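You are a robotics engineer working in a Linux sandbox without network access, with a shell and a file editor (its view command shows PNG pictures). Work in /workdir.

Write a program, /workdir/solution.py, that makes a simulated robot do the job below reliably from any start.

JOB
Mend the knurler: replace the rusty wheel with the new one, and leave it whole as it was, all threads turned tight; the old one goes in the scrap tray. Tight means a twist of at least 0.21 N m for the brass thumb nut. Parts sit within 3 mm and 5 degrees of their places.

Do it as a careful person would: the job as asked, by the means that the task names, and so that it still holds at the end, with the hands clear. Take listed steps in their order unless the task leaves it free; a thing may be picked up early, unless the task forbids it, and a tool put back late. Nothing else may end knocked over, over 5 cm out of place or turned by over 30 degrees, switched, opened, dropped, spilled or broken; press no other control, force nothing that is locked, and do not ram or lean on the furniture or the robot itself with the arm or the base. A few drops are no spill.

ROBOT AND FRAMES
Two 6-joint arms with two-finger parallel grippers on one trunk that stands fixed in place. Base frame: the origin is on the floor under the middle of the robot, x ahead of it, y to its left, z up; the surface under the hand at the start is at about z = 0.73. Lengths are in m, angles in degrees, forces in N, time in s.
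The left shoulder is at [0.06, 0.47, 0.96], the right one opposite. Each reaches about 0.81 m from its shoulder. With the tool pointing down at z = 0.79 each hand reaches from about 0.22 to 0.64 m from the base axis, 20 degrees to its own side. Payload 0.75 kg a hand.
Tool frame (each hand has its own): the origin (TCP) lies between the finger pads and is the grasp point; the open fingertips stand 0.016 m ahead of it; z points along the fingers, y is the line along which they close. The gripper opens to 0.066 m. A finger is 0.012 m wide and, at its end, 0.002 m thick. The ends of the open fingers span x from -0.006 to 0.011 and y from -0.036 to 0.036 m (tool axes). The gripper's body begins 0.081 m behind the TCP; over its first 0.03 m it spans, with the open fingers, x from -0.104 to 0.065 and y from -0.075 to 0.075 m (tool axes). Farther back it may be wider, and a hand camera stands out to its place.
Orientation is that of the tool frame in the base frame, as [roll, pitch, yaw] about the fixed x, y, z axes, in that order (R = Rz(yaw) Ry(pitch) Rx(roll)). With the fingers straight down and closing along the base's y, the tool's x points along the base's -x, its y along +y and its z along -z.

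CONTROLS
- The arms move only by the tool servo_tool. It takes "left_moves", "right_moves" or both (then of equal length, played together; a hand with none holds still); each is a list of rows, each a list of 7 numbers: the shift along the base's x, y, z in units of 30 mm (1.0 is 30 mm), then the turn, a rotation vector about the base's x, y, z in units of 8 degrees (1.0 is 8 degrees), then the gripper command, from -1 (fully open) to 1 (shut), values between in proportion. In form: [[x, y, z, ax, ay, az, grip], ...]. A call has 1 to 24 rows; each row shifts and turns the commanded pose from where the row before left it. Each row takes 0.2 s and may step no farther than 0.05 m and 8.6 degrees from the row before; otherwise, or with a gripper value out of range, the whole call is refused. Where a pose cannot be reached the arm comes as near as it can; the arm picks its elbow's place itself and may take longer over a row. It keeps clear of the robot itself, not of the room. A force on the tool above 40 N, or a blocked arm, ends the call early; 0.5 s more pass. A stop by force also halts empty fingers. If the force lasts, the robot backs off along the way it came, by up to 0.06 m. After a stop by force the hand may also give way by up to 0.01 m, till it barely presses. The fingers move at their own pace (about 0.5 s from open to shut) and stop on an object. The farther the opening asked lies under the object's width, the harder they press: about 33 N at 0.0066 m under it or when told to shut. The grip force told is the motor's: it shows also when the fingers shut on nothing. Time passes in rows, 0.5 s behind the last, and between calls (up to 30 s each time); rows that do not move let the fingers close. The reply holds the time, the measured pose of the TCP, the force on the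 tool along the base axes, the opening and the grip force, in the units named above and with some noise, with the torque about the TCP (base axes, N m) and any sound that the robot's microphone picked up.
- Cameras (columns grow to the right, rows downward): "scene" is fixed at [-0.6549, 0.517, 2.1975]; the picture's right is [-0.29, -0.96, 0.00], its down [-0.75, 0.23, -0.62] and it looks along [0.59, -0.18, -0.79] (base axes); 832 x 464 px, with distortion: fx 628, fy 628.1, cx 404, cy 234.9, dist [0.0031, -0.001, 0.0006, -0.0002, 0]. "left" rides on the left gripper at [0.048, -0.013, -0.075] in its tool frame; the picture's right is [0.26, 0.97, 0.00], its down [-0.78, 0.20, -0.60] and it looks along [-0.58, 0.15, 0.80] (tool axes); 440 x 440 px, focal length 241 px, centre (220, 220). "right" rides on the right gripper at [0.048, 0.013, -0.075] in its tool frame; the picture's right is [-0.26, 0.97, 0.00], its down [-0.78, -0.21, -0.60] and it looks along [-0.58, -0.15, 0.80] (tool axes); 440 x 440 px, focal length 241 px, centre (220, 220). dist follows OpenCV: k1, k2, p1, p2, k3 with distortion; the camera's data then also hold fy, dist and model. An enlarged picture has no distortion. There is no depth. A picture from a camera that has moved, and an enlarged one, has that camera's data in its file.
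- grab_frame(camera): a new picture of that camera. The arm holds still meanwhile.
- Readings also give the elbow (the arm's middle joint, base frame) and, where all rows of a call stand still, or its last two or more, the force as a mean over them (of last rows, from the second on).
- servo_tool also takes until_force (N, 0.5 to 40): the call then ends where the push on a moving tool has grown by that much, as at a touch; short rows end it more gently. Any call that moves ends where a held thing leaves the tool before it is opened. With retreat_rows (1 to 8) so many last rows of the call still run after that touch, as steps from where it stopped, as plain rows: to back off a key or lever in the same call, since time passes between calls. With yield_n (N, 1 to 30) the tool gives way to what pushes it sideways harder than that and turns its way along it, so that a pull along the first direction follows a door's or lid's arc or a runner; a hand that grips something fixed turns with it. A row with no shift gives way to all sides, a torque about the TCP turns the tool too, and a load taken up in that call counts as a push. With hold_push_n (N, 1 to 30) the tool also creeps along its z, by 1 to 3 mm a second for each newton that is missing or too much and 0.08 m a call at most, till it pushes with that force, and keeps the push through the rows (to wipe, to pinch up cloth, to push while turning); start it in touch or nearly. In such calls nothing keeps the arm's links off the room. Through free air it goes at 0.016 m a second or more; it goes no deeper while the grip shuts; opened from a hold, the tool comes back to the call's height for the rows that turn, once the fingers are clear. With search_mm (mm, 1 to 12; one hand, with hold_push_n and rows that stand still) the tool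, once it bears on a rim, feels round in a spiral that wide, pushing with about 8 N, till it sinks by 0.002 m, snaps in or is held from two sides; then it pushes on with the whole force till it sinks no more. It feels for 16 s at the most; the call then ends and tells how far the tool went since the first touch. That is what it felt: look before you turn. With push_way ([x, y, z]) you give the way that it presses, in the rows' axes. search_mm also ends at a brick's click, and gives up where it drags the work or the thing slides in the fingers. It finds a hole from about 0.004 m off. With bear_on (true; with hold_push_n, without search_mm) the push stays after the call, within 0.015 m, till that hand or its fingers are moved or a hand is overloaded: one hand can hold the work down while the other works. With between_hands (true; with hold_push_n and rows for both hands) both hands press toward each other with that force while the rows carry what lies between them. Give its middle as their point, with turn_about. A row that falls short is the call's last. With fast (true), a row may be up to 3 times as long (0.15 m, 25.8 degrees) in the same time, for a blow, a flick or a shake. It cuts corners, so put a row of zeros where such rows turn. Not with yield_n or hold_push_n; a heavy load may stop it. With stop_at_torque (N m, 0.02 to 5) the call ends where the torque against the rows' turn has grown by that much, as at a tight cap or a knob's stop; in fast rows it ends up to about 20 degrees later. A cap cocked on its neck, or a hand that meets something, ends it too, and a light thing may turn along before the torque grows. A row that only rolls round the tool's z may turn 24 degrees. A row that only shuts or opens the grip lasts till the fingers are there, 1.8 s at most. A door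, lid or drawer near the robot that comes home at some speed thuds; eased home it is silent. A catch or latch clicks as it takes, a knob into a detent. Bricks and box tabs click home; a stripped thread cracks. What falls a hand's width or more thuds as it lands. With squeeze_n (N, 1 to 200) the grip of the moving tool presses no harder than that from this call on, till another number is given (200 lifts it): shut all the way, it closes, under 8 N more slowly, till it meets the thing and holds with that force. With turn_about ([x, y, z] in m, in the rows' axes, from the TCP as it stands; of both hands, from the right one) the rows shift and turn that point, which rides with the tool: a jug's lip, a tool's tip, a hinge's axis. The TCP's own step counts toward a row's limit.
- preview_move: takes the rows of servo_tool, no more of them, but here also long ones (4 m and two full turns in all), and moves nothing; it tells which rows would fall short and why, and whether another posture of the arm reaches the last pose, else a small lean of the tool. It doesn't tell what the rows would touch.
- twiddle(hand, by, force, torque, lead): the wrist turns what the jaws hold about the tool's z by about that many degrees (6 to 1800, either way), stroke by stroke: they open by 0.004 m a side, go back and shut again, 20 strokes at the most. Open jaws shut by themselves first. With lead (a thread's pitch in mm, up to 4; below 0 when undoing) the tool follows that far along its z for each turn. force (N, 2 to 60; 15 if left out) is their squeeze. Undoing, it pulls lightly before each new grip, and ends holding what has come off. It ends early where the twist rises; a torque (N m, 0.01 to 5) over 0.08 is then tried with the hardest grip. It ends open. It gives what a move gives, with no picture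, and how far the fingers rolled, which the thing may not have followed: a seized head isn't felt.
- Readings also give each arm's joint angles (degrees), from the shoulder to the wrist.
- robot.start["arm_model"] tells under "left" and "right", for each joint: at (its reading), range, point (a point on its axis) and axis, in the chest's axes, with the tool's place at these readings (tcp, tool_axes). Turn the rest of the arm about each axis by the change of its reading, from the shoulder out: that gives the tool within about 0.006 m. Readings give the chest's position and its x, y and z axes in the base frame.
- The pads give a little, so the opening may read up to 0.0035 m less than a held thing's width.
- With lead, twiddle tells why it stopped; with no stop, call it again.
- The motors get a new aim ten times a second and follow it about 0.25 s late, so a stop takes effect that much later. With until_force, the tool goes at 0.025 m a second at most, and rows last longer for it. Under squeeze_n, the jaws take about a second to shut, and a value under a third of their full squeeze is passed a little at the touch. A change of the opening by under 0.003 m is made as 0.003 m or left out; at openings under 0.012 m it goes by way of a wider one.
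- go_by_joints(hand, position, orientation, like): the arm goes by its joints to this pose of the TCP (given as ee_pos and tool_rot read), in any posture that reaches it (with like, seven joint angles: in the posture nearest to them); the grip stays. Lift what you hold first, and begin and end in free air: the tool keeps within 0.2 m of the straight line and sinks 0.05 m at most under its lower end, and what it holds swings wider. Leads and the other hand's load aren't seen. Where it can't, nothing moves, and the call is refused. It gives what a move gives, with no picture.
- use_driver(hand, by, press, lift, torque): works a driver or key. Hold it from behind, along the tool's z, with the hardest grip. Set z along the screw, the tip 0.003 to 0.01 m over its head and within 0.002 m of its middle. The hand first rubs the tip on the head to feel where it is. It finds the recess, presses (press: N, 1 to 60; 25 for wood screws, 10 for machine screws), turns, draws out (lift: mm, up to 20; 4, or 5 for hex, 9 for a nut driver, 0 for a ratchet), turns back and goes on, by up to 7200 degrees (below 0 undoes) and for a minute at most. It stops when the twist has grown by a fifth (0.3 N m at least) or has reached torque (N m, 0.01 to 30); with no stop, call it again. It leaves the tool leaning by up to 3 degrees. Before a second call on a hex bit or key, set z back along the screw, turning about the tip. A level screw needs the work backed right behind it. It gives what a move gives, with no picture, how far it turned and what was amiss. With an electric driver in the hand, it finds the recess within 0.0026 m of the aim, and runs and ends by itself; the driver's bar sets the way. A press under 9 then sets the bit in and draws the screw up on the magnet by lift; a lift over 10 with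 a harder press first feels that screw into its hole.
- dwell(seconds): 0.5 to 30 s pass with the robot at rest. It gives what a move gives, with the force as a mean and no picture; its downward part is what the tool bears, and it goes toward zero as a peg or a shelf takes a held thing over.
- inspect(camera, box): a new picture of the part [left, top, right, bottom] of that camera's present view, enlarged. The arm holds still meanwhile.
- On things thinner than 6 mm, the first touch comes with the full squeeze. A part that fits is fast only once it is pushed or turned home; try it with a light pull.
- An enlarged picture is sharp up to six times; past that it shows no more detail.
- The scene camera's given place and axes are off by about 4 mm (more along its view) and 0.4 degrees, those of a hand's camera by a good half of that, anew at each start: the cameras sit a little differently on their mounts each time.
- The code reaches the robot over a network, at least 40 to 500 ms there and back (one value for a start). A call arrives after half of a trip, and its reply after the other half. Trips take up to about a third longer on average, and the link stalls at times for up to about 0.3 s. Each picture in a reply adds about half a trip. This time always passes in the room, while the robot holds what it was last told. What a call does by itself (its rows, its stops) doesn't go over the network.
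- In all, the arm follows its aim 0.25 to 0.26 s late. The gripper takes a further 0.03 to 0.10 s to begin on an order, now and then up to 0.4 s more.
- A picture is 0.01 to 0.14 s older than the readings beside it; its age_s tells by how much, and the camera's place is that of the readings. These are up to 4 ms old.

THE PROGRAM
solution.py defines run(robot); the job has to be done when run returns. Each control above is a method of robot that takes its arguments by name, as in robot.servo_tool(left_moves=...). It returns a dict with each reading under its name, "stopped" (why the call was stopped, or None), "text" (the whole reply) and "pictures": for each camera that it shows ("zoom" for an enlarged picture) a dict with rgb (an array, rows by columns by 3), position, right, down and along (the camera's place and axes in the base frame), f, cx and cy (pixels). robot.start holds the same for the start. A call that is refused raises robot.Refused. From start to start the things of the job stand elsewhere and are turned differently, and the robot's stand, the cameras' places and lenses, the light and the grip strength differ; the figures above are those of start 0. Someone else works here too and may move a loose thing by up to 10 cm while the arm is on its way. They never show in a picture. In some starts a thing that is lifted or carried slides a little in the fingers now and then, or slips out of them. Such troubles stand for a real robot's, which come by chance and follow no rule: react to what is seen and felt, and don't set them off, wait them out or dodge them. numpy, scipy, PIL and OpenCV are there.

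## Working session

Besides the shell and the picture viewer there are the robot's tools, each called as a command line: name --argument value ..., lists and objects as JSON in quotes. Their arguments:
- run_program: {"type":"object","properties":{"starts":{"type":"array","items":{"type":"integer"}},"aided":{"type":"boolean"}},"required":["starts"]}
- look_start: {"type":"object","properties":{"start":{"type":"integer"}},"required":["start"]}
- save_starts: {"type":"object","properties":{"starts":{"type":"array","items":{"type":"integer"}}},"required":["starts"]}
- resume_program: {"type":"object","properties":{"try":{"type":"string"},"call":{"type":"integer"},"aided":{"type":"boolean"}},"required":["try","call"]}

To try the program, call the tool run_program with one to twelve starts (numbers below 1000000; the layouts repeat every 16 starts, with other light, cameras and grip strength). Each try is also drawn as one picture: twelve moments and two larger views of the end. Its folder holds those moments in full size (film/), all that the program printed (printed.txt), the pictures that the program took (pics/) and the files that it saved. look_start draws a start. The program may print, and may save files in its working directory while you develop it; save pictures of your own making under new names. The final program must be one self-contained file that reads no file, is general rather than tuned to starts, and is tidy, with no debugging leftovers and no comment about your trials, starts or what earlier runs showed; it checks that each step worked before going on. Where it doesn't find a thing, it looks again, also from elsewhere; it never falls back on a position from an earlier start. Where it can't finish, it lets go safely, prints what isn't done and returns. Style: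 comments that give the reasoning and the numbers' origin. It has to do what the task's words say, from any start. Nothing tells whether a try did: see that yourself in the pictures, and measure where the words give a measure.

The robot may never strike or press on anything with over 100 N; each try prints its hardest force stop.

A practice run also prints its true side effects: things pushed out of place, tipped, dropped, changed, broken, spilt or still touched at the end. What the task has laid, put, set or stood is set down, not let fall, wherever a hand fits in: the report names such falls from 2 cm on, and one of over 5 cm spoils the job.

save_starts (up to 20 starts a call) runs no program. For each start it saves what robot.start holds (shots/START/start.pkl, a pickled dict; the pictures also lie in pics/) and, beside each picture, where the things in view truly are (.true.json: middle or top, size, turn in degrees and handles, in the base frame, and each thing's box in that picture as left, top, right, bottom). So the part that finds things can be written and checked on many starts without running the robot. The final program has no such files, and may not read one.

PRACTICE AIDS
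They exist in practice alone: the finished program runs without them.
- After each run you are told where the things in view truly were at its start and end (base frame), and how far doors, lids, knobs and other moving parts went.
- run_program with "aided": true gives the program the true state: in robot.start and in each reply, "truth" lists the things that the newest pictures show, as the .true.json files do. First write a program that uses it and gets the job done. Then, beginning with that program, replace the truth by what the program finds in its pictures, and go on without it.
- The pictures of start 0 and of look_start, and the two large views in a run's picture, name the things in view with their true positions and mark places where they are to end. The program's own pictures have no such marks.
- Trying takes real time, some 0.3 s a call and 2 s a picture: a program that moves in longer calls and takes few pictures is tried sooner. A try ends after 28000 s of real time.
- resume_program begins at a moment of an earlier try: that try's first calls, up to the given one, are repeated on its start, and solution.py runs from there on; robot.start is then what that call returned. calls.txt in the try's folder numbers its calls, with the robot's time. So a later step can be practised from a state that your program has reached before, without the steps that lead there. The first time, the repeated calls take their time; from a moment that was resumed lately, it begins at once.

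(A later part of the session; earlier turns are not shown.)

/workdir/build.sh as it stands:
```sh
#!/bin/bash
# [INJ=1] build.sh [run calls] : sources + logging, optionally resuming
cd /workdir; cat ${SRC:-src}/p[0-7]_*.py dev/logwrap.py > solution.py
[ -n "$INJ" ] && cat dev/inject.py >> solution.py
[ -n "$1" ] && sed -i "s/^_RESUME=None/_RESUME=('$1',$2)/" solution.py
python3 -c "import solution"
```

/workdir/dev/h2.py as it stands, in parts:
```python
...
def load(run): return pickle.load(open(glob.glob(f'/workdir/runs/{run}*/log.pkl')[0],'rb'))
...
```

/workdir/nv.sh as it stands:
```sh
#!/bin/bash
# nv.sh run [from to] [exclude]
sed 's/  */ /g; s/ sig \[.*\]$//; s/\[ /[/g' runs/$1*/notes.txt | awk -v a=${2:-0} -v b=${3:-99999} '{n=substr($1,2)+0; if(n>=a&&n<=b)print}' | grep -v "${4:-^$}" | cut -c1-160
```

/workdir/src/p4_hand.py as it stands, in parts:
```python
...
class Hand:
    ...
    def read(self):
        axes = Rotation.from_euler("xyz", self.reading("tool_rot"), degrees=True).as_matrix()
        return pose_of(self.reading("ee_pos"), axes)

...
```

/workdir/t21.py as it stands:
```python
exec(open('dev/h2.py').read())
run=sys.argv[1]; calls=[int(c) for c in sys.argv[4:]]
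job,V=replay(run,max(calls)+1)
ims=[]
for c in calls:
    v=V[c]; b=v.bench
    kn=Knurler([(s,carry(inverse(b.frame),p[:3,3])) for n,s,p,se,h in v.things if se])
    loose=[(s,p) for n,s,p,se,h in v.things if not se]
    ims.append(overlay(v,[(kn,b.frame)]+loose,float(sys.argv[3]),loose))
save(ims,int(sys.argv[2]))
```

resume_program --try "042_start346" --call 173

```text
start 346: the program ran to its end; ended at 328 s after 146 calls; force stops 0; side effects: none; picture: runs/054_start346/film.png
truly, at the start (base frame, m): new wheel middle [0.361, 0.036, 0.741], turned 169.0 degrees; yellow bridge middle [0.477, 0.085, 0.786], turned -90.0 degrees; brass thumb nut middle [0.477, 0.143, 0.799], turned -90.0 degrees; brass thumb nut middle [0.477, 0.027, 0.799], turned -90.0 degrees; rusty wheel middle [0.477, 0.085, 0.769], turned -90.0 degrees; scrap tray top [0.515, -0.063, 0.734], turned 107.0 degrees; scrap tray middle [0.515, -0.063, 0.745], turned -73.0 degrees; stirrers middle [0.362, 0.39, 0.738], turned -6.0 degrees; black lids middle [0.487, 0.39, 0.738], turned -90.0 degrees
truly, at the end (base frame, m): new wheel middle [0.361, 0.036, 0.741], turned 169.0 degrees; yellow bridge middle [0.477, 0.085, 0.786], turned -90.0 degrees; brass thumb nut middle [0.449, 0.254, 0.738], turned 123.0 degrees; brass thumb nut middle [0.477, 0.027, 0.799], turned -90.0 degrees; rusty wheel middle [0.477, 0.085, 0.769], turned -90.0 degrees; scrap tray top [0.515, -0.063, 0.734], turned 107.0 degrees; stirrers middle [0.362, 0.39, 0.738], turned -6.0 degrees; sample box right front ear middle [0.356, 0.48, 0.731], turned to -0.0 degrees (shut 90.0, open 0.0); sample box right side middle [0.458, 0.48, 0.731], turned to 0.0 degrees (shut 90.0,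 open 0.0); sample box inner wall middle [0.305, 0.6, 0.731], turned to 0.0 degrees (shut 90.0, open 0.0); black lids middle [0.487, 0.39, 0.738], turned -90.0 degrees; sample box wall top middle [0.331, 0.6, 0.731], turned to -0.0 degrees (shut 90.0, open 0.0); sample box front wall middle [0.358, 0.6, 0.731], turned to -0.0 degrees (shut 90.0, open 0.0); blue plug middle [0.505, -0.394, 0.737], turned 180.0 degrees; red plug middle [0.545, -0.358, 0.737], turned 180.0 degrees; sample box middle [0.458, 0.6, 0.731], turned -90.0 degrees
truly, parts that move: sample box right front ear turns from 90 (shut) to 0 (open) degrees: -0 at the start, -0 to -0 on the way, -0 at the end; sample box right side turns from 90 (shut) to 0 (open) degrees: 0 at the start, 0 to 0 on the way, 0 at the end; sample box inner wall turns from 90 (shut) to 0 (open) degrees: 0 at the start, 0 to 0 on the way, 0 at the end; sample box wall top turns from 90 (shut) to 0 (open) degrees: -0 at the start, -0 to -0 on the way, -0 at the end; sample box front wall turns from 90 (shut) to 0 (open) degrees: -0 at the start, -0 to -0 on the way, -0 at the end; sample box right back ear turns from 90 (shut) to 0 (open) degrees: 0 at the start, 0 to 0 on the way, 0 at the end; sample box right lid wing turns from 90 (shut) to 0 (open) degrees: 0 at the start, 0 to 0 on the way, 0 at the end; sample box left front ear turns from 90 (shut) to 0 (open) degrees: -0 at the start, -0 to -0 on the way, -0 at the end
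Stopped: enough. Not done: take off the second thumb nut, lift off the bridge, lay the rusty wheel in the tray, put in the new wheel, put back the bridge, screw on the first thumb nut, screw on the second thumb nut.
```

```bash
cd /workdir && ./nv.sh 054 22 999 | grep -A40 -m1 glimpse
```

```text
[138] glimpse [-106. -23.5 0. ]
[141] glimpse [-102. -23.52 0. ]
[143] press 4 {} None [-0.1, 1.1, 9.7] 0
[143] drag [0.04 -0.16 -0.32 -0. 0.21 0.43] [0. 35. 0.]
[144] dragged [4.14 -34.86 9.38 -0.44 -0.48 0.8 ] [4.8, -3.0, -1.9]
[149] fix left True True 0.8215 471 err [-0.41 0.63 -1.59 0.01 -3.88 -5.18]
[150] check a thumb nut UpturnedNut 0.9224 72 [1.63 -13.49 -1.26 -0.04 -0.1 0. ]
[150] leg a thumb nut left 0.3392 lean 0 True take -75 put [-168. -25.2 0. ] -30
[153] check a thumb nut UpturnedNut 0.7715 61 [2.33 -0.09 0.64 -0.14 -0.08 -0.01]
[156] grip a thumb nut left 0.0288 [0.41 -0. -0.87 0. -0.28 0. ] 32.7
[157] lifted 0.0288 [-2.05 0.73 -1.31 0.36 0.41 0.07] [5.1, -3.1, -2.4]
[160] held a thumb nut 0.7635 51 [1.25 -0.2 -3.01 -0.11 -1.49 -0. ]
[162] press 4 {} None [-2.4, 1.1, 5.2] 0.0288
[162] down a thumb nut [-1.57 0.14 2.55 -0.06 0.12 0.54]
[165] GAVE UP enough Traceback (most recent call last):
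[167] real 206 s cpu 44 clock [327.6]
```

```bash
cd /workdir && cp -r src old/src_055 && INJ=1 ./build.sh
```

```text
(no output)
```

run_program --starts '[416,417,418,419,420,421,423,424]'

```text
start 416: the program ran to its end; ended at 306 s after 155 calls; force stops 8, the hardest at 58 N; side effects: none; picture: runs/055_start416/film.png
truly, at the start (base frame, m): new wheel middle [0.239, 0.137, 0.741], turned -37.0 degrees; yellow bridge middle [0.277, 0.256, 0.786], turned -45.0 degrees; brass thumb nut middle [0.236, 0.297, 0.799], turned -45.0 degrees; brass thumb nut middle [0.318, 0.215, 0.799], turned -45.0 degrees; rusty wheel middle [0.277, 0.256, 0.769], turned -45.0 degrees; scrap tray top [0.386, 0.087, 0.734], turned 129.0 degrees; scrap tray middle [0.386, 0.087, 0.745], turned -51.0 degrees; leaflet middle [0.439, 0.491, 0.863], turned -55.0 degrees; red plug middle [0.639, -0.009, 0.737], turned -135.0 degrees; blue plug middle [0.636, -0.063, 0.737], turned -135.0 degrees
truly, at the end (base frame, m): new wheel middle [0.239, 0.137, 0.741], turned -37.0 degrees; yellow bridge middle [0.342, 0.338, 0.735], turned -43.0 degrees; brass thumb nut middle [0.435, 0.233, 0.738], turned -81.0 degrees; brass thumb nut middle [0.505, 0.214, 0.738], turned -80.0 degrees; rusty wheel middle [0.277, 0.256, 0.769], turned -45.0 degrees; scrap tray top [0.386, 0.087, 0.734], turned 129.0 degrees; leaflet middle [0.439, 0.491, 0.863], turned -55.0 degrees; sample box right lid wing middle [0.118, 0.669, 0.731], turned to 0.0 degrees (shut 90.0, open 0.0); scrap tray middle [0.386, 0.087, 0.745], turned -51.0 degrees
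truly, parts that move: sample box right lid wing turns from 90 (shut) to 0 (open) degrees: 0 at the start, 0 to 0 on the way, 0 at the end; sample box lid turns from 90 (shut) to 0 (open) degrees: 0 at the start, 0 to 0 on the way, 0 at the end
Trying again: the left hand was stopped: injected drop
Trying again: the bridge no longer lies as it did
Trying again: the left hand was stopped: injected drop
Trying again: the left hand was stopped: stopped in row 2 (left hand): the force on the tool passed its limit at 48 N (the readings are from after the stop); the commanded pose is now the measured one
Trying again: the left hand was stopped: stopped in row 2 (left hand): the force on the tool passed its limit at 47 N (the readings are from after the stop); the commanded pose is now the measured one
Trying again: the left hand was stopped: stopped in row 2 (left hand): the force on the tool passed its limit at 43 N (the readings are from after the stop); the commanded pose is now the measured one
Trying again: the left hand was stopped: stopped in row 2 (left hand): the force on the tool passed its limit at 46 N (the readings are from after the stop); the commanded pose is now the measured one
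Trying again: the left hand was stopped: stopped in row 2 (left hand): the force on the tool passed its limit at 45 N (the readings are from after the stop); the commanded pose is now the measured one
Trying again: the left hand was stopped: stopped in row 2 (left hand): the force on the tool passed its limit at 48 N (the readings are from after the stop); the commanded pose is now the measured one
Trying again: the left hand was stopped: stopped in row 2 (left hand): the force on the tool passed its limit at 58 N (the readings are from after the stop); the commanded pose is now the measured one
Stopped: too much went wrong with the rusty wheel. Not done: lay the rusty wheel in the tray, put in the new wheel, put back the bridge, screw on the first thumb nut, screw on the second thumb nut.

start 417: the program ran to its end; ended at 775 s after 490 calls; force stops 0; side effects: none; picture: runs/055_start417/film.png
truly, at the start (base frame, m): new wheel middle [0.286, 0.094, 0.741], turned -63.0 degrees; yellow bridge middle [0.377, 0.035, 0.786], turned -90.0 degrees; brass thumb nut middle [0.377, 0.093, 0.799], turned -90.0 degrees; brass thumb nut middle [0.377, -0.023, 0.799], turned -90.0 degrees; rusty wheel middle [0.377, 0.035, 0.769], turned -90.0 degrees; scrap tray top [0.359, -0.128, 0.734], turned 77.0 degrees; scrap tray middle [0.359, -0.128, 0.745], turned -103.0 degrees; black lids middle [0.387, 0.34, 0.738], turned -90.0 degrees; stirrers middle [0.262, 0.34, 0.738], turned -6.0 degrees; sample box right side middle [0.358, 0.43, 0.731], turned to 0.0 degrees (shut 90.0, open 0.0); sample box right back ear middle [0.458, 0.43, 0.731], turned to 0.0 degrees (shut 90.0, open 0.0); leaflet middle [0.672, 0.069, 0.863], turned -71.0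 degrees; sample box right front ear middle [0.256, 0.43, 0.731], turned to -0.0 degrees (shut 90.0, open 0.0); sample box right lid wing middle [0.557, 0.44, 0.731], turned to 0.0 degrees (shut 90.0, open 0.0); red plug middle [0.445, -0.408, 0.737], turned 180.0 degrees; blue plug middle [0.405, -0.444, 0.737], turned 180.0 degrees
truly, at the end (base frame, m): new wheel middle [0.377, 0.035, 0.769], turned -119.0 degrees; yellow bridge middle [0.377, 0.035, 0.786], turned -90.0 degrees; brass thumb nut middle [0.377, 0.093, 0.799], turned -178.0 degrees; brass thumb nut middle [0.377, -0.023, 0.799], turned 115.0 degrees; rusty wheel middle [0.36, -0.127, 0.745], turned -75.0 degrees; scrap tray top [0.359, -0.128, 0.734], turned 77.0 degrees; stirrers middle [0.262, 0.34, 0.738], turned -6.0 degrees; sample box right front ear middle [0.256, 0.43, 0.731], turned to -0.0 degrees (shut 90.0, open 0.0); sample box right side middle [0.358, 0.43, 0.731], turned to 0.0 degrees (shut 90.0, open 0.0); black lids middle [0.387, 0.34, 0.738], turned -90.0 degrees; blue plug middle [0.405, -0.444, 0.737], turned 180.0 degrees; sample box front wall middle [0.258, 0.55, 0.731], turned to -0.0 degrees (shut 90.0, open 0.0); sample box wall top middle [0.231, 0.55, 0.731], turned to -0.0 degrees (shut 90.0, open 0.0); sample box inner wall middle [0.205, 0.55, 0.731], turned to 0.0 degrees (shut 90.0, open 0.0); red plug middle [0.445, -0.408, 0.737], turned 180.0 degrees; sample box middle [0.358, 0.55, 0.731], turned -90.0 degrees
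truly, parts that move: sample box right side turns from 90 (shut) to 0 (open) degrees: 0 at the start, 0 to 0 on the way, 0 at the end; sample box right back ear turns from 90 (shut) to 0 (open) degrees: 0 at the start, 0 to 0 on the way, 0 at the end; sample box right front ear turns from 90 (shut) to 0 (open) degrees: -0 at the start, -0 to -0 on the way, -0 at the end; sample box right lid wing turns from 90 (shut) to 0 (open) degrees: 0 at the start, 0 to 0 on the way, 0 at the end; sample box front wall turns from 90 (shut) to 0 (open) degrees: -0 at the start, -0 to -0 on the way, -0 at the end; sample box wall top turns from 90 (shut) to 0 (open) degrees: -0 at the start, -0 to -0 on the way, -0 at the end; sample box inner wall turns from 90 (shut) to 0 (open) degrees: 0 at the start, 0 to 0 on the way, 0 at the end
Trying again: the right hand was stopped: injected drop
Trying again: the right hand was stopped: injected drop
Trying again: the left hand was stopped: injected drop
Trying again: the left hand was stopped: injected drop
Trying again: the left hand was stopped: injected drop
Trying again: the fingers missed the new wheel
Trying again: a thumb nut did not catch its thread

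start 418: the program ran to its end; ended at 908 s after 450 calls; force stops 0; side effects: none; picture: runs/055_start418/film.png
truly, at the start (base frame, m): new wheel middle [0.418, 0.199, 0.741], turned 180.0 degrees; yellow bridge middle [0.427, 0.035, 0.786], turned -90.0 degrees; brass thumb nut middle [0.427, 0.093, 0.799], turned -90.0 degrees; brass thumb nut middle [0.427, -0.023, 0.799], turned -90.0 degrees; rusty wheel middle [0.427, 0.035, 0.769], turned -90.0 degrees; scrap tray top [0.348, -0.128, 0.734], turned -168.0 degrees; scrap tray middle [0.348, -0.128, 0.745], turned 12.0 degrees; stirrers middle [0.312, 0.34, 0.738], turned -6.0 degrees; black lids middle [0.437, 0.34, 0.738], turned -90.0 degrees; sample box right front ear middle [0.306, 0.43, 0.731], turned to -0.0 degrees (shut 90.0, open 0.0); sample box right side middle [0.408, 0.43, 0.731], turned to 0.0 degrees (shut 90.0, open 0.0); leaflet middle [0.698, -0.007, 0.863], turned -94.0 degrees; red plug middle [0.495, -0.408, 0.737], turned 180.0 degrees
truly, at the end (base frame, m): new wheel middle [0.427, 0.035, 0.769], turned 129.0 degrees; yellow bridge middle [0.427, 0.034, 0.786], turned -90.0 degrees; brass thumb nut middle [0.427, 0.093, 0.799], turned 69.0 degrees; brass thumb nut middle [0.427, -0.023, 0.799], turned -22.0 degrees; rusty wheel middle [0.349, -0.128, 0.745], turned -134.0 degrees; blue plug middle [0.455, -0.444, 0.737], turned 180.0 degrees; red plug middle [0.495, -0.408, 0.737], turned 180.0 degrees; black plug middle [0.535, -0.444, 0.737], turned 180.0 degrees; scrap tray middle [0.348, -0.127, 0.745], turned 12.0 degrees; yellow plug middle [0.575, -0.408, 0.737], turned 180.0 degrees; green plug middle [0.615, -0.444, 0.737], turned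 180.0 degrees
truly, parts that move: sample box right front ear turns from 90 (shut) to 0 (open) degrees: -0 at the start, -0 to -0 on the way, -0 at the end; sample box right side turns from 90 (shut) to 0 (open) degrees: 0 at the start, 0 to 0 on the way, 0 at the end; sample box inner wall turns from 90 (shut) to 0 (open) degrees: 0 at the start, 0 to 0 on the way, 0 at the end; sample box wall top turns from 90 (shut) to 0 (open) degrees: -0 at the start, -0 to -0 on the way, -0 at the end; sample box front wall turns from 90 (shut) to 0 (open) degrees: -0 at the start, -0 to -0 on the way, -0 at the end; sample box back wall turns from 90 (shut) to 0 (open) degrees: -0 at the start, -0 to -0 on the way, -0 at the end; sample box right back ear turns from 90 (shut) to 0 (open) degrees: 0 at the start, 0 to 0 on the way, 0 at the end; sample box right lid wing turns from 90 (shut) to 0 (open) degrees: 0 at the start, 0 to 0 on the way, 0 at the end
Trying again: the left hand was stopped: injected drop
Trying again: the left hand was stopped: injected drop
Trying again: the left hand was stopped: injected drop
Trying again: the left hand was stopped: injected drop
Trying again: the left hand was stopped: injected drop
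Trying again: the bridge had to be drawn clear first

start 419: the program ran to its end; ended at 748 s after 402 calls; force stops 0; side effects: none; picture: runs/055_start419/film.png
truly, at the start (base frame, m): new wheel middle [0.357, 0.152, 0.741], turned -170.0 degrees; yellow bridge middle [0.377, -0.065, 0.786], turned -90.0 degrees; brass thumb nut middle [0.377, -0.007, 0.799], turned -90.0 degrees; brass thumb nut middle [0.377, -0.123, 0.799], turned -90.0 degrees; rusty wheel middle [0.377, -0.065, 0.769], turned -90.0 degrees; scrap tray top [0.378, -0.241, 0.734], turned 76.0 degrees; black lids middle [0.387, 0.24, 0.738], turned -90.0 degrees; scrap tray middle [0.378, -0.241, 0.745], turned -104.0 degrees; stirrers middle [0.262, 0.24, 0.738], turned -6.0 degrees; leaflet middle [0.628, -0.066, 0.863], turned -87.0 degrees; sample box right side middle [0.358, 0.33, 0.731], turned to 0.0 degrees (shut 90.0, open 0.0); sample box right front ear middle [0.256, 0.33, 0.731], turned to -0.0 degrees (shut 90.0, open 0.0); sample box right back ear middle [0.458, 0.33, 0.731], turned to 0.0 degrees (shut 90.0, open 0.0); sample box right lid wing middle [0.557, 0.34, 0.731], turned to 0.0 degrees (shut 90.0, open 0.0); red plug middle [0.445, -0.508, 0.737], turned 180.0 degrees; sample box middle [0.358, 0.45, 0.731], turned -90.0 degrees
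truly, at the end (base frame, m): new wheel middle [0.377, -0.065, 0.769], turned 164.0 degrees; yellow bridge middle [0.377, -0.065, 0.786], turned -90.0 degrees; brass thumb nut middle [0.377, -0.007, 0.799], turned -35.0 degrees; brass thumb nut middle [0.377, -0.123, 0.799], turned -27.0 degrees; rusty wheel middle [0.376, -0.239, 0.745], turned -61.0 degrees; scrap tray top [0.378, -0.241, 0.734], turned 76.0 degrees; sample box front wall middle [0.258, 0.45, 0.731], turned to -0.0 degrees (shut 90.0, open 0.0); sample box wall top middle [0.231, 0.45, 0.731], turned to -0.0 degrees (shut 90.0, open 0.0); sample box right front ear middle [0.256, 0.33, 0.731], turned to -0.0 degrees (shut 90.0, open 0.0); sample box inner wall middle [0.205, 0.45, 0.731], turned to 0.0 degrees (shut 90.0, open 0.0); sample box middle [0.358, 0.45, 0.731], turned -90.0 degrees; sample box right side middle [0.358, 0.33, 0.731], turned to 0.0 degrees (shut 90.0, open 0.0); stirrers middle [0.262, 0.24, 0.738], turned -6.0 degrees; scrap tray middle [0.378, -0.241, 0.745], turned -104.0 degrees; blue plug middle [0.405, -0.544, 0.737], turned 180.0 degrees; red plug middle [0.445, -0.508, 0.737], turned 180.0 degrees
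truly, parts that move: sample box right side turns from 90 (shut) to 0 (open) degrees: 0 at the start, 0 to 0 on the way, 0 at the end; sample box right front ear turns from 90 (shut) to 0 (open) degrees: -0 at the start, -0 to -0 on the way, -0 at the end; sample box right back ear turns from 90 (shut) to 0 (open) degrees: 0 at the start, 0 to 0 on the way, 0 at the end; sample box right lid wing turns from 90 (shut) to 0 (open) degrees: 0 at the start, 0 to 0 on the way, 0 at the end; sample box front wall turns from 90 (shut) to 0 (open) degrees: -0 at the start, -0 to -0 on the way, -0 at the end; sample box wall top turns from 90 (shut) to 0 (open) degrees: -0 at the start, -0 to -0 on the way, -0 at the end; sample box inner wall turns from 90 (shut) to 0 (open) degrees: 0 at the start, 0 to 0 on the way, 0 at the end; sample box left front ear turns from 90 (shut) to 0 (open) degrees: -0 at the start, -0 to -0 on the way, -0 at the end
Trying again: the right hand was stopped: stopped in row 18 (right hand): the held thing left the tool; the commanded pose is now the measured one
Trying again: the left hand was stopped: stopped in row 8 (left hand): the held thing left the tool; the commanded pose is now the measured one
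Trying again: the left hand was stopped: injected drop
Trying again: the left hand was stopped: injected drop
Trying again: the left hand was stopped: injected drop
Trying again: the left hand was stopped: injected drop
Trying again: the left hand was stopped: injected drop

start 420: the program ran to its end; ended at 379 s after 293 calls; force stops 0; side effects: none; picture: runs/055_start420/film.png
truly, at the start (base frame, m): new wheel middle [0.367, 0.175, 0.741], turned -91.0 degrees; yellow bridge middle [0.377, -0.015, 0.786], turned -90.0 degrees; brass thumb nut middle [0.377, 0.043, 0.799], turned -90.0 degrees; brass thumb nut middle [0.377, -0.073, 0.799], turned -90.0 degrees; rusty wheel middle [0.377, -0.015, 0.769], turned -90.0 degrees; scrap tray top [0.338, -0.191, 0.734], turned 60.0 degrees; scrap tray middle [0.338, -0.191, 0.745], turned -120.0 degrees; black lids middle [0.387, 0.29, 0.738], turned -90.0 degrees; stirrers middle [0.262, 0.29, 0.738], turned -6.0 degrees; sample box right side middle [0.358, 0.38, 0.731], turned to 0.0 degrees (shut 90.0, open 0.0); leaflet middle [0.625, 0.0, 0.863], turned -94.0 degrees; sample box right front ear middle [0.256, 0.38, 0.731], turned to -0.0 degrees (shut 90.0, open 0.0); sample box right back ear middle [0.458, 0.38, 0.731], turned to 0.0 degrees (shut 90.0, open 0.0)
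truly, at the end (base frame, m): new wheel middle [0.367, 0.175, 0.741], turned -91.0 degrees; yellow bridge middle [0.222, 0.007, 0.735], turned -96.0 degrees; brass thumb nut middle [0.291, 0.124, 0.738], turned -75.0 degrees; brass thumb nut middle [0.476, -0.223, 0.738], turned -169.0 degrees; rusty wheel middle [0.377, -0.015, 0.769], turned -90.0 degrees; scrap tray top [0.338, -0.191, 0.734], turned 60.0 degrees; sample box right front ear middle [0.256, 0.38, 0.731], turned to -0.0 degrees (shut 90.0, open 0.0); sample box front wall middle [0.258, 0.5, 0.731], turned to -0.0 degrees (shut 90.0, open 0.0); sample box right side middle [0.358, 0.38, 0.731], turned to 0.0 degrees (shut 90.0, open 0.0); sample box wall top middle [0.231, 0.5, 0.731], turned to -0.0 degrees (shut 90.0, open 0.0); stirrers middle [0.262, 0.29, 0.738], turned -6.0 degrees; sample box inner wall middle [0.205, 0.5, 0.731], turned to 0.0 degrees (shut 90.0, open 0.0); sample box middle [0.358, 0.5, 0.731], turned -90.0 degrees; blue plug middle [0.405, -0.494, 0.737], turned 180.0 degrees; black lids middle [0.387, 0.29, 0.738], turned -90.0 degrees; red plug middle [0.445, -0.458, 0.737], turned 180.0 degrees
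truly, parts that move: sample box right side turns from 90 (shut) to 0 (open) degrees: 0 at the start, 0 to 0 on the way, 0 at the end; sample box right front ear turns from 90 (shut) to 0 (open) degrees: -0 at the start, -0 to -0 on the way, -0 at the end; sample box right back ear turns from 90 (shut) to 0 (open) degrees: 0 at the start, 0 to 0 on the way, 0 at the end; sample box front wall turns from 90 (shut) to 0 (open) degrees: -0 at the start, -0 to -0 on the way, -0 at the end; sample box wall top turns from 90 (shut) to 0 (open) degrees: -0 at the start, -0 to -0 on the way, -0 at the end; sample box inner wall turns from 90 (shut) to 0 (open) degrees: 0 at the start, 0 to 0 on the way, 0 at the end; sample box right lid wing turns from 90 (shut) to 0 (open) degrees: 0 at the start, 0 to 0 on the way, 0 at the end; sample box back wall turns from 90 (shut) to 0 (open) degrees: -0 at the start, -0 to -0 on the way, -0 at the end
Trying again: the left hand was stopped: injected drop
Trying again: a thumb nut stood on its rim
Trying again: the right hand was stopped: injected drop
Trying again: the left hand was stopped: injected drop
Trying again: the bridge no longer lies as it did
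Stopped: the bridge cannot be reached. Not done: lift off the bridge, lay the rusty wheel in the tray, put in the new wheel, put back the bridge, screw on the first thumb nut, screw on the second thumb nut.

start 421: the program ran to its end; ended at 391 s after 279 calls; force stops 0; side effects: none; picture: runs/055_start421/film.png
truly, at the start (base frame, m): new wheel middle [0.383, 0.004, 0.741], turned -108.0 degrees; yellow bridge middle [0.419, 0.115, 0.786], turned -45.0 degrees; brass thumb nut middle [0.378, 0.156, 0.799], turned -45.0 degrees; brass thumb nut middle [0.46, 0.074, 0.799], turned -45.0 degrees; rusty wheel middle [0.419, 0.115, 0.769], turned -45.0 degrees; scrap tray top [0.546, -0.032, 0.734], turned 126.0 degrees; scrap tray middle [0.546, -0.032, 0.745], turned -54.0 degrees; black lids middle [0.21, 0.337, 0.738], turned -45.0 degrees; leaflet middle [0.628, 0.3, 0.863], turned -49.0 degrees; sample box right side middle [0.126, 0.381, 0.731], turned to 0.0 degrees (shut 90.0, open 0.0); sample box right back ear middle [0.197, 0.451, 0.731], turned to 0.0 degrees (shut 90.0, open 0.0); sample box right lid wing middle [0.259, 0.528, 0.731], turned to 0.0 degrees (shut 90.0, open 0.0)
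truly, at the end (base frame, m): bronze bush middle [0.419, 0.114, 0.751], turned -87.0 degrees; new wheel middle [0.444, 0.176, 0.754], turned 45.0 degrees; yellow bridge middle [0.495, 0.181, 0.735], turned -48.0 degrees; brass thumb nut middle [0.31, 0.224, 0.738], turned -89.0 degrees; brass thumb nut middle [0.4, 0.273, 0.738], turned -74.0 degrees; rusty wheel middle [0.547, -0.037, 0.745], turned -107.0 degrees; scrap tray top [0.546, -0.032, 0.734], turned 126.0 degrees; black lids middle [0.21, 0.337, 0.738], turned -45.0 degrees; sample box right back ear middle [0.197, 0.451, 0.731], turned to 0.0 degrees (shut 90.0, open 0.0); sample box right lid wing middle [0.259, 0.528, 0.731], turned to 0.0 degrees (shut 90.0, open 0.0); sample box right side middle [0.126, 0.381, 0.731], turned to 0.0 degrees (shut 90.0, open 0.0); sample box back wall middle [0.112, 0.536, 0.731], turned to -0.0 degrees (shut 90.0, open 0.0); sample box lid middle [0.179, 0.604, 0.731], turned to 0.0 degrees (shut 90.0, open 0.0); sample box lid flap middle [0.243, 0.668, 0.731], turned to 0.0 degrees (shut 90.0, open 0.0); leaflet middle [0.628, 0.3, 0.863], turned -49.0 degrees; leaflet middle [0.342, 0.766, 0.863], turned -45.0 degrees
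truly, parts that move: sample box right side turns from 90 (shut) to 0 (open) degrees: 0 at the start, 0 to 0 on the way, 0 at the end; sample box right back ear turns from 90 (shut) to 0 (open) degrees: 0 at the start, 0 to 0 on the way, 0 at the end; sample box right lid wing turns from 90 (shut) to 0 (open) degrees: 0 at the start, 0 to 0 on the way, 0 at the end; sample box back wall turns from 90 (shut) to 0 (open) degrees: -0 at the start, -0 to -0 on the way, -0 at the end; sample box lid turns from 90 (shut) to 0 (open) degrees: 0 at the start, 0 to 0 on the way, 0 at the end; sample box lid flap turns from 90 (shut) to 0 (open) degrees: 0 at the start, 0 to 0 on the way, 0 at the end
Trying again: the left hand was stopped: injected drop
Trying again: the left hand was stopped: injected drop
Trying again: the left hand was stopped: injected drop
Trying again: the new wheel no longer lies as it did
Trying again: the new wheel no longer lies as it did
Trying again: the new wheel no longer lies as it did
Trying again: the new wheel no longer lies as it did
Trying again: the new wheel no longer lies as it did
Trying again: the new wheel no longer lies as it did
Trying again: the new wheel no longer lies as it did
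Stopped: too much went wrong with the new wheel. Not done: put in the new wheel, put back the bridge, screw on the first thumb nut, screw on the second thumb nut.

start 423: the program ran to its end; ended at 430 s after 257 calls; force stops 0; side effects: kn nut1 on the floor; picture: runs/055_start423/film.png
truly, at the start (base frame, m): new wheel middle [0.324, -0.062, 0.741], turned 52.0 degrees; yellow bridge middle [0.477, -0.115, 0.786], turned -90.0 degrees; brass thumb nut middle [0.477, -0.057, 0.799], turned -90.0 degrees; brass thumb nut middle [0.477, -0.173, 0.799], turned -90.0 degrees; rusty wheel middle [0.477, -0.115, 0.769], turned -90.0 degrees; scrap tray top [0.482, -0.286, 0.734], turned 91.0 degrees; stirrers middle [0.362, 0.19, 0.738], turned -6.0 degrees; sample box right front ear middle [0.356, 0.28, 0.731], turned to -0.0 degrees (shut 90.0, open 0.0); scrap tray middle [0.482, -0.286, 0.745], turned -89.0 degrees; black lids middle [0.487, 0.19, 0.738], turned -90.0 degrees; sample box right side middle [0.458, 0.28, 0.731], turned to 0.0 degrees (shut 90.0, open 0.0)
truly, at the end (base frame, m): new wheel middle [0.324, -0.062, 0.741], turned 52.0 degrees; yellow bridge middle [0.477, -0.115, 0.786], turned -90.0 degrees; brass thumb nut middle [0.395, -0.086, 0.738], turned -136.0 degrees; rusty wheel middle [0.477, -0.115, 0.769], turned -90.0 degrees; scrap tray top [0.482, -0.286, 0.734], turned 91.0 degrees; sample box inner wall middle [0.305, 0.4, 0.731], turned to 0.0 degrees (shut 90.0, open 0.0); sample box wall top middle [0.331, 0.4, 0.731], turned to -0.0 degrees (shut 90.0, open 0.0); sample box front wall middle [0.358, 0.4, 0.731], turned to -0.0 degrees (shut 90.0, open 0.0); sample box left front ear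 middle [0.356, 0.52, 0.731], turned to -0.0 degrees (shut 90.0, open 0.0); sample box right front ear middle [0.356, 0.28, 0.731], turned to -0.0 degrees (shut 90.0, open 0.0); sample box middle [0.458, 0.4, 0.731], turned -90.0 degrees; sample box left side middle [0.458, 0.52, 0.731], turned to 0.0 degrees (shut 90.0, open 0.0); sample box right side middle [0.458, 0.28, 0.731], turned to 0.0 degrees (shut 90.0, open 0.0); white lids middle [0.367, 0.61, 0.738], turned -90.0 degrees; stirrers middle [0.362, 0.19, 0.738], turned -6.0 degrees; scrap tray middle [0.482, -0.286, 0.745], turned -89.0 degrees
truly, parts that move: sample box right front ear turns from 90 (shut) to 0 (open) degrees: -0 at the start, -0 to -0 on the way, -0 at the end; sample box right side turns from 90 (shut) to 0 (open) degrees: 0 at the start, 0 to 0 on the way, 0 at the end; sample box inner wall turns from 90 (shut) to 0 (open) degrees: 0 at the start, 0 to 0 on the way, 0 at the end; sample box wall top turns from 90 (shut) to 0 (open) degrees: -0 at the start, -0 to -0 on the way, -0 at the end; sample box front wall turns from 90 (shut) to 0 (open) degrees: -0 at the start, -0 to -0 on the way, -0 at the end; sample box left front ear turns from 90 (shut) to 0 (open) degrees: -0 at the start, -0 to -0 on the way, -0 at the end; sample box left side turns from 90 (shut) to 0 (open) degrees: 0 at the start, 0 to 0 on the way, 0 at the end; sample box right back ear turns from 90 (shut) to 0 (open) degrees: 0 at the start, 0 to 0 on the way, 0 at the end
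Trying again: the right hand was stopped: injected drop
Trying again: a thumb nut no longer lies as it did
Trying again: a thumb nut no longer lies as it did
Trying again: a thumb nut no longer lies as it did
Trying again: the fingers missed a thumb nut
Trying again: the fingers missed a thumb nut
Trying again: a thumb nut no longer lies as it did
Trying again: a thumb nut no longer lies as it did
Stopped: too much went wrong with a thumb nut. Not done: take off the second thumb nut, lift off the bridge, lay the rusty wheel in the tray, put in the new wheel, put back the bridge, screw on the first thumb nut, screw on the second thumb nut.

start 424: the program ran to its end; ended at 824 s after 398 calls; force stops 0; side effects: none; picture: runs/055_start424/film.png
truly, at the start (base frame, m): new wheel middle [0.267, 0.181, 0.741], turned -37.0 degrees; yellow bridge middle [0.377, 0.085, 0.786], turned -90.0 degrees; brass thumb nut middle [0.377, 0.143, 0.799], turned -90.0 degrees; brass thumb nut middle [0.377, 0.027, 0.799], turned -90.0 degrees; rusty wheel middle [0.377, 0.085, 0.769], turned -90.0 degrees; scrap tray top [0.32, -0.097, 0.734], turned 71.0 degrees; scrap tray middle [0.32, -0.097, 0.745], turned -109.0 degrees; leaflet middle [0.618, 0.122, 0.863], turned -100.0 degrees; black lids middle [0.387, 0.39, 0.738], turned -90.0 degrees; stirrers middle [0.262, 0.39, 0.738], turned -6.0 degrees; sample box right side middle [0.358, 0.48, 0.731], turned to 0.0 degrees (shut 90.0, open 0.0); sample box right back ear middle [0.458, 0.48, 0.731], turned to 0.0 degrees (shut 90.0, open 0.0); sample box right front ear middle [0.256, 0.48, 0.731], turned to -0.0 degrees (shut 90.0, open 0.0)
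truly, at the end (base frame, m): new wheel middle [0.377, 0.085, 0.769], turned -83.0 degrees; yellow bridge middle [0.377, 0.085, 0.786], turned -90.0 degrees; brass thumb nut middle [0.377, 0.143, 0.799], turned -49.0 degrees; brass thumb nut middle [0.377, 0.027, 0.799], turned -144.0 degrees; rusty wheel middle [0.321, -0.098, 0.745], turned -77.0 degrees; scrap tray top [0.321, -0.097, 0.734], turned 71.0 degrees; stirrers middle [0.262, 0.39, 0.738], turned -6.0 degrees; sample box right front ear middle [0.256, 0.48, 0.731], turned to -0.0 degrees (shut 90.0, open 0.0); black lids middle [0.387, 0.39, 0.738], turned -90.0 degrees; blue plug middle [0.405, -0.394, 0.737], turned 180.0 degrees; sample box right side middle [0.358, 0.48, 0.731], turned to 0.0 degrees (shut 90.0, open 0.0); red plug middle [0.445, -0.358, 0.737], turned 180.0 degrees; black plug middle [0.485, -0.394, 0.737], turned 180.0 degrees; sample box right back ear middle [0.458, 0.48, 0.731], turned to 0.0 degrees (shut 90.0, open 0.0); sample box front wall middle [0.258, 0.6, 0.731], turned to -0.0 degrees (shut 90.0, open 0.0); sample box wall top middle [0.231, 0.6, 0.731], turned to -0.0 degrees (shut 90.0, open 0.0)
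truly, parts that move: sample box right side turns from 90 (shut) to 0 (open) degrees: 0 at the start, 0 to 0 on the way, 0 at the end; sample box right back ear turns from 90 (shut) to 0 (open) degrees: 0 at the start, 0 to 0 on the way, 0 at the end; sample box right front ear turns from 90 (shut) to 0 (open) degrees: -0 at the start, -0 to -0 on the way, -0 at the end; sample box front wall turns from 90 (shut) to 0 (open) degrees: -0 at the start, -0 to -0 on the way, -0 at the end; sample box wall top turns from 90 (shut) to 0 (open) degrees: -0 at the start, -0 to -0 on the way, -0 at the end; sample box inner wall turns from 90 (shut) to 0 (open) degrees: 0 at the start, 0 to 0 on the way, 0 at the end; sample box right lid wing turns from 90 (shut) to 0 (open) degrees: 0 at the start, 0 to 0 on the way, 0 at the end; sample box back wall turns from 90 (shut) to 0 (open) degrees: -0 at the start, -0 to -0 on the way, -0 at the end
Trying again: the left hand was stopped: injected drop
Trying again: the left hand was stopped: stopped in row 11 (left hand): the held thing left the tool; the commanded pose is now the measured one
Trying again: the left hand was stopped: injected drop
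Trying again: the left hand was stopped: injected drop
Trying again: the left hand was stopped: injected drop
Trying again: the left hand was stopped: injected drop
```

```bash
cd /workdir && ./nv.sh 055_start416 85 135 "^ \|stroke\|regrip" | cut -c1-150; python3 - <<'E'
exec(open('dev/h2.py').read())
st,log=load('055_start416')
for k in range(112,128):
    m,kk,r=log[k]
    if 'left_ee_pos' in r: print(k+1,m,{a:(len(b) if isinstance(b,list) else b) for a,b in kk.items()},r['left_ee_pos'],r['left_tool_rot'],r['left_joint angles'],r['left_wrist_force'],str(r.get('stopped'))[:20])
E
```

```text
[86] fix left False True 0.8583 494 err [5.33 1.63 -0.75 -3.61 -1.66 2.02]
[95] grip the bridge left 0.0316 [1.83 0. 1.94 0. 0.08 0. ] 33.1
[96] lifted 0.0316 [-0.61 -0.07 1.25 -0.13 0.1 -0.18] [0.1, 0.3, -4.9]
[99] held the bridge 0.8442 180 [-0.21 -0.02 -0.73 -0.07 0.11 -0.06]
[102] INJECT the bridge [-0.45 104.74 45.42] 0
[102] SETBACK the left hand was stopped: injected drop
[107] fix left True True 0.6558 228 err [4.72 -3.24 0.83 -3.69 -1.68 0.42]
[108] check the bridge Bridge 0.963 409 [0.25 3.11 2.44 0.52 -0.36 0.61]
[108] leg the bridge left 0.372 lean 0 True take -45.66 put [-9.87 96.61 0. ] -46.31
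[111] check the bridge Bridge 0.03634 11 [2.15 -0.13 -4.17 -0.08 -0.02 -2.29]
[111] SETBACK the bridge no longer lies as it did
[115] fix left True True 0.6983 228 err [5.2 -1.51 0.22 -3.98 -1.73 0.48]
[116] check the bridge Bridge 3.159e-25 56 [2.46 2.42 0.28 0. -0. 0.24]
[117] check the bridge Bridge 0.9501 386 [-5.75 1.25 2.24 0.22 -0.41 2.5 ]
[117] leg the bridge left 0.3863 lean 0 True take -45.5 put [-9.87 96.61 0. ] -46.31
[120] check the bridge Bridge 0.9254 216 [-7.91 -7.53 -1.15 -0.27 0.48 -1.94]
[124] grip the bridge left 0.0316 [0.08 -0. -0.76 0. -0.08 0. ] 33
[125] lifted 0.0316 [0.55 -1.78 -0.52 -0.53 0.26 -0.56] [-0.3, 0.7, -5.1]
[128] held the bridge 0.8115 173 [-1.81 0.02 0.34 0.51 -0.46 0.07]
[130] press 4 {} None [-4.7, 1.7, 11.1] 0.0316
[130] down the bridge [-0.35 0.86 0.67 0.07 0.35 0.05]
[133] leg the rusty wheel left 0.194 lean 0 True take -45 put [197.64 -42.29 4. ] -45
[135] fix left False True 0.8265 309 err [5.43 1.57 -0.66 -3.64 -1.64 2.02]
113 servo_tool {'left_moves': 3} [0.3619, 0.3427, 0.8502] [178.3, -3.2, 133.8] [24.6, 9.6, 0.0, 121.3, -3.6, 51.6, -19.5] [-0.4, 0.7, -3.7] None
114 servo_tool {'left_moves': 12} [0.3165, 0.3073, 1.0411] [176.2, 1.1, -137.5] [33.7, -8.1, 0.0, 102.9, -2.0, 88.7, 76.3] [0.1, 0.1, -2.5] None
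118 servo_tool {'left_moves': 14} [0.3394, 0.4125, 0.848] [178.7, -4.6, 134.9] [14.0, 4.0, 0.0, 130.0, -4.6, 49.4, -28.1] [1.3, 1.2, 2.4] None
119 servo_tool {'left_moves': 5} [0.3397, 0.4121, 0.7806] [178.5, -4.0, 133.6] [14.0, 15.0, 0.0, 132.9, -6.0, 34.8, -27.5] [0.9, 0.5, 1.3] None
121 servo_tool {'left_moves': 1} [0.3321, 0.4044, 0.7562] [178.5, -4.1, 132.1] [16.0, 19.2, 0.0, 134.3, -7.1, 29.4, -25.7] [2.1, 1.0, 1.2] None
122 servo_tool {'left_moves': 1} [0.3315, 0.4034, 0.7493] [178.6, -3.9, 132.0] [16.1, 20.6, 0.0, 134.3, -7.0, 27.9, -25.8] [-1.3, -0.8, 1.9] None
123 servo_tool {'left_moves': 1} [0.3307, 0.4051, 0.748] [178.5, -4.4, 132.1] [16.1, 20.8, 0.0, 134.3, -7.7, 28.1, -25.1] [-0.4, 0.0, -1.4] None
124 servo_tool {'left_moves': 2} [0.3318, 0.4049, 0.7481] [178.3, -4.2, 132.2] [16.0, 20.8, 0.0, 134.3, -7.9, 27.8, -24.8] [1.2, -0.1, -0.4] None
125 servo_tool {'left_moves': 11} [0.3309, 0.4065, 0.8503] [178.0, -4.3, 132.7] [16.0, 2.2, 0.0, 131.7, -5.3, 48.9, -27.8] [-0.3, 0.7, -5.1] None
126 servo_tool {'left_moves': 3} [0.3455, 0.3385, 0.8464] [178.8, -4.4, 132.4] [26.4, 8.9, 0.0, 123.4, -3.5, 51.6, -19.0] [-3.9, 3.3, -0.6] None
```

```bash
cd /workdir && ./nv.sh 055_start416 135 160 "^ \|stroke\|regrip" | cut -c1-120 | head -12; python3 - <<'E'
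exec(open('dev/h2.py').read())
st,log=load('055_start416')
for k in list(range(84,96))+list(range(132,143)):
    m,kk,r=log[k]
    if 'left_ee_pos' in r: print(k+1,m[:5],[np.sum(b,0)[:3]*30 for a,b in kk.items() if 'moves' in a],r['left_ee_pos'],r['left_tool_rot'],r['left_joint angles'],r['left_wrist_force'],r['left_width'],str(r.get('stopped'))[:8])
print(st['arm_model']['left']['range'])
E
INJ=1 python3 t21.py 055_start416 3 1 135 139 142
```

```text
[135] fix left False True 0.8265 309 err [5.43 1.57 -0.66 -3.64 -1.64 2.02]
[139] grip the rusty wheel left 0.0476 [-0.71 0. -0.74 0. -0.44 0. ] 32.6
[142] INJECT the rusty wheel [-1.66 -0.61 54.02] 0.0098
[142] SETBACK the left hand was stopped: injected drop
[143] SETBACK the left hand was stopped: stopped in row 2 (left hand): the force on the tool passed its limit at 48 N (t
[144] SETBACK the left hand was stopped: stopped in row 2 (left hand): the force on the tool passed its limit at 47 N (t
[145] SETBACK the left hand was stopped: stopped in row 2 (left hand): the force on the tool passed its limit at 43 N (t
[146] SETBACK the left hand was stopped: stopped in row 2 (left hand): the force on the tool passed its limit at 46 N (t
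[147] SETBACK the left hand was stopped: stopped in row 2 (left hand): the force on the tool passed its limit at 45 N (t
[148] SETBACK the left hand was stopped: stopped in row 2 (left hand): the force on the tool passed its limit at 48 N (t
[149] SETBACK the left hand was stopped: stopped in row 2 (left hand): the force on the tool passed its limit at 58 N (t
[149] GAVE UP too much went wrong with the rusty wheel Traceback (most recent call last):
85 servo [array([-243.13,   64.9 ,    4.91])] [0.2633, 0.2864, 0.8535] [178.8, -3.5, 131.8] [43.2, 1.5, 0.0, 131.7, -2.0, 50.2, -3.7] [3.7, -3.2, -1.6] 0.0465 None
87 servo [array([ 22.61, -26.43,  -6.59])] [0.2821, 0.2644, 0.8469] [178.7, -4.2, 131.9] [43.8, 7.2, 0.0, 125.6, -2.0, 51.3, -3.0] [-3.0, 3.3, 0.7] 0.0465 None
88 servo [array([ -0.9 ,   2.16, -43.24])] [0.2838, 0.2613, 0.8082] [178.8, -4.1, 131.8] [44.0, 13.5, 0.0, 126.7, -2.2, 43.8, -2.7] [1.0, -0.7, 2.3] 0.0465 None
89 servo [array([ 0.2 ,  0.49, -8.43])] [0.2839, 0.2614, 0.7984] [178.8, -4.1, 131.6] [44.0, 15.0, 0.0, 127.0, -2.3, 42.0, -2.7] [0.2, -0.1, 2.1] 0.0465 None
90 servo [array([ 4.67, -3.92, 10.09])] [0.2848, 0.2613, 0.8014] [178.6, -3.7, 132.1] [44.0, 14.5, 0.0, 127.0, -2.5, 42.2, -2.2] [2.7, -1.7, -2.5] 0.0465 None
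91 servo [array([-3.08,  2.66, -9.08])] [0.2838, 0.2628, 0.798] [178.5, -4.4, 131.7] [44.0, 15.2, 0.0, 127.0, -2.7, 42.2, -2.4] [-2.6, 0.8, 1.6] 0.0465 None
92 servo [array([ 2.51, -2.97,  9.15])] [0.2847, 0.2615, 0.8023] [178.6, -3.8, 131.8] [44.0, 14.4, 0.0, 127.0, -2.5, 42.4, -2.5] [2.3, -1.4, -3.4] 0.0465 None
93 servo [array([-2.74,  2.45, -9.91])] [0.283, 0.2623, 0.7976] [178.8, -4.5, 131.3] [44.0, 15.2, 0.0, 127.0, -2.3, 42.2, -3.0] [-1.2, 1.4, 2.0] 0.0465 None
94 servo [array([ 3.24, -2.4 ,  9.54])] [0.2847, 0.2608, 0.8014] [178.8, -3.7, 131.6] [44.0, 14.5, 0.0, 127.0, -2.3, 42.2, -2.8] [1.5, -1.8, -2.0] 0.0465 None
95 servo [array([-1.32,  1.16, -3.82])] [0.285, 0.2605, 0.8017] [178.7, -3.7, 131.6] [44.0, 14.5, 0.0, 126.9, -2.4, 42.2, -2.7] [-1.5, 1.5, -0.5] 0.0316 None
96 servo [array([ 2.27, -2.21, 54.57])] [0.2846, 0.2621, 0.8495] [178.6, -3.8, 131.9] [43.9, 7.2, 0.0, 125.0, -2.2, 51.6, -2.9] [0.1, 0.3, -4.9] 0.0316 None
133 go_by [] [0.339, 0.3439, 0.8469] [178.8, -7.0, 133.7] [26.6, 8.9, 0.0, 123.3, -4.4, 54.0, -17.0] [0.8, -0.6, -2.3] 0.0456 None
134 servo [array([-82.36, -55.  ,   3.88])] [0.2608, 0.2888, 0.8548] [178.5, -3.4, 134.0] [43.3, 0.7, 0.0, 132.5, -2.2, 50.2, -1.4] [4.2, -2.8, -1.0] 0.0605 None
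136 servo [array([ 25.04, -28.74,  -7.99])] [0.2827, 0.2633, 0.8467] [178.5, -3.9, 133.8] [44.0, 7.3, 0.0, 125.6, -2.2, 51.0, -0.9] [-2.1, 4.4, 0.5] 0.0605 None
137 servo [array([ -0.74,   4.09, -63.24])] [0.2842, 0.2605, 0.788] [178.7, -3.9, 132.9] [44.0, 16.8, 0.0, 127.2, -2.4, 39.9, -1.3] [1.2, -1.0, 3.6] 0.0605 None
138 servo [array([-0.9 ,  0.44, -8.25])] [0.2839, 0.2613, 0.7794] [178.7, -3.8, 132.8] [44.0, 18.1, 0.0, 127.5, -2.5, 38.1, -1.3] [0.0, -1.2, 2.8] 0.0605 None
139 servo [array([ 3.69, -3.62,  4.9 ])] [0.2828, 0.2618, 0.7789] [178.7, -4.2, 132.7] [44.1, 18.3, 0.0, 127.5, -2.4, 38.3, -1.3] [-1.5, -0.6, -0.5] 0.0476 None
140 servo [array([ 0.65, -0.6 , 29.09])] [0.282, 0.2641, 0.8042] [178.5, -4.5, 132.9] [44.0, 13.9, 0.0, 127.2, -2.6, 43.3, -1.2] [0.3, 0.4, -3.8] 0.0524 None
141 dwell [] [0.2823, 0.2639, 0.8046] [178.5, -4.4, 132.9] [44.0, 13.9, 0.0, 127.1, -2.6, 43.4, -1.2] [-0.2, 0.9, -3.0] 0.0524 None
142 servo [array([0., 0., 0.])] [0.282, 0.2632, 0.8049] [178.5, -4.5, 133.0] [44.1, 13.9, 0.0, 127.1, -2.4, 43.6, -1.2] [0.1, -1.0, -1.4] 0.0098 None
143 servo [array([ 2.07, -2.  , 51.37])] [0.282, 0.2634, 0.8051] [178.5, -4.6, 133.1] [44.1, 13.9, 0.0, 127.0, -2.5, 43.7, -1.1] [-1.1, 1.1, -0.8] 0.0098 stopped 
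[[-175.0, 175.0], [-104.0, 70.0], [0.0, 0.0], [2.0, 178.0], [-175.0, 175.0], [-105.0, 126.0], [-175.0, 175.0]]
Trying again: the left hand was stopped: injected drop
Trying again: the bridge no longer lies as it did
Trying again: the left hand was stopped: injected drop
Trying again: the left hand was stopped: stopped in row 2 (left hand): the force on the tool passed its limit at 48 N (the readings are from after the stop); the commanded pose is now the measured one
replay ended: End('end') 143Traceback (most recent call last):
  File "/workdir/t21.py", line 6, in <module>
    v=V[c]; b=v.bench
      ~^^^
KeyError: 139
```

View /workdir/runs/055_start416/film/11.png

```text
The path /workdir/runs/055_start416/film/11.png does not exist. Please provide a valid path.
```

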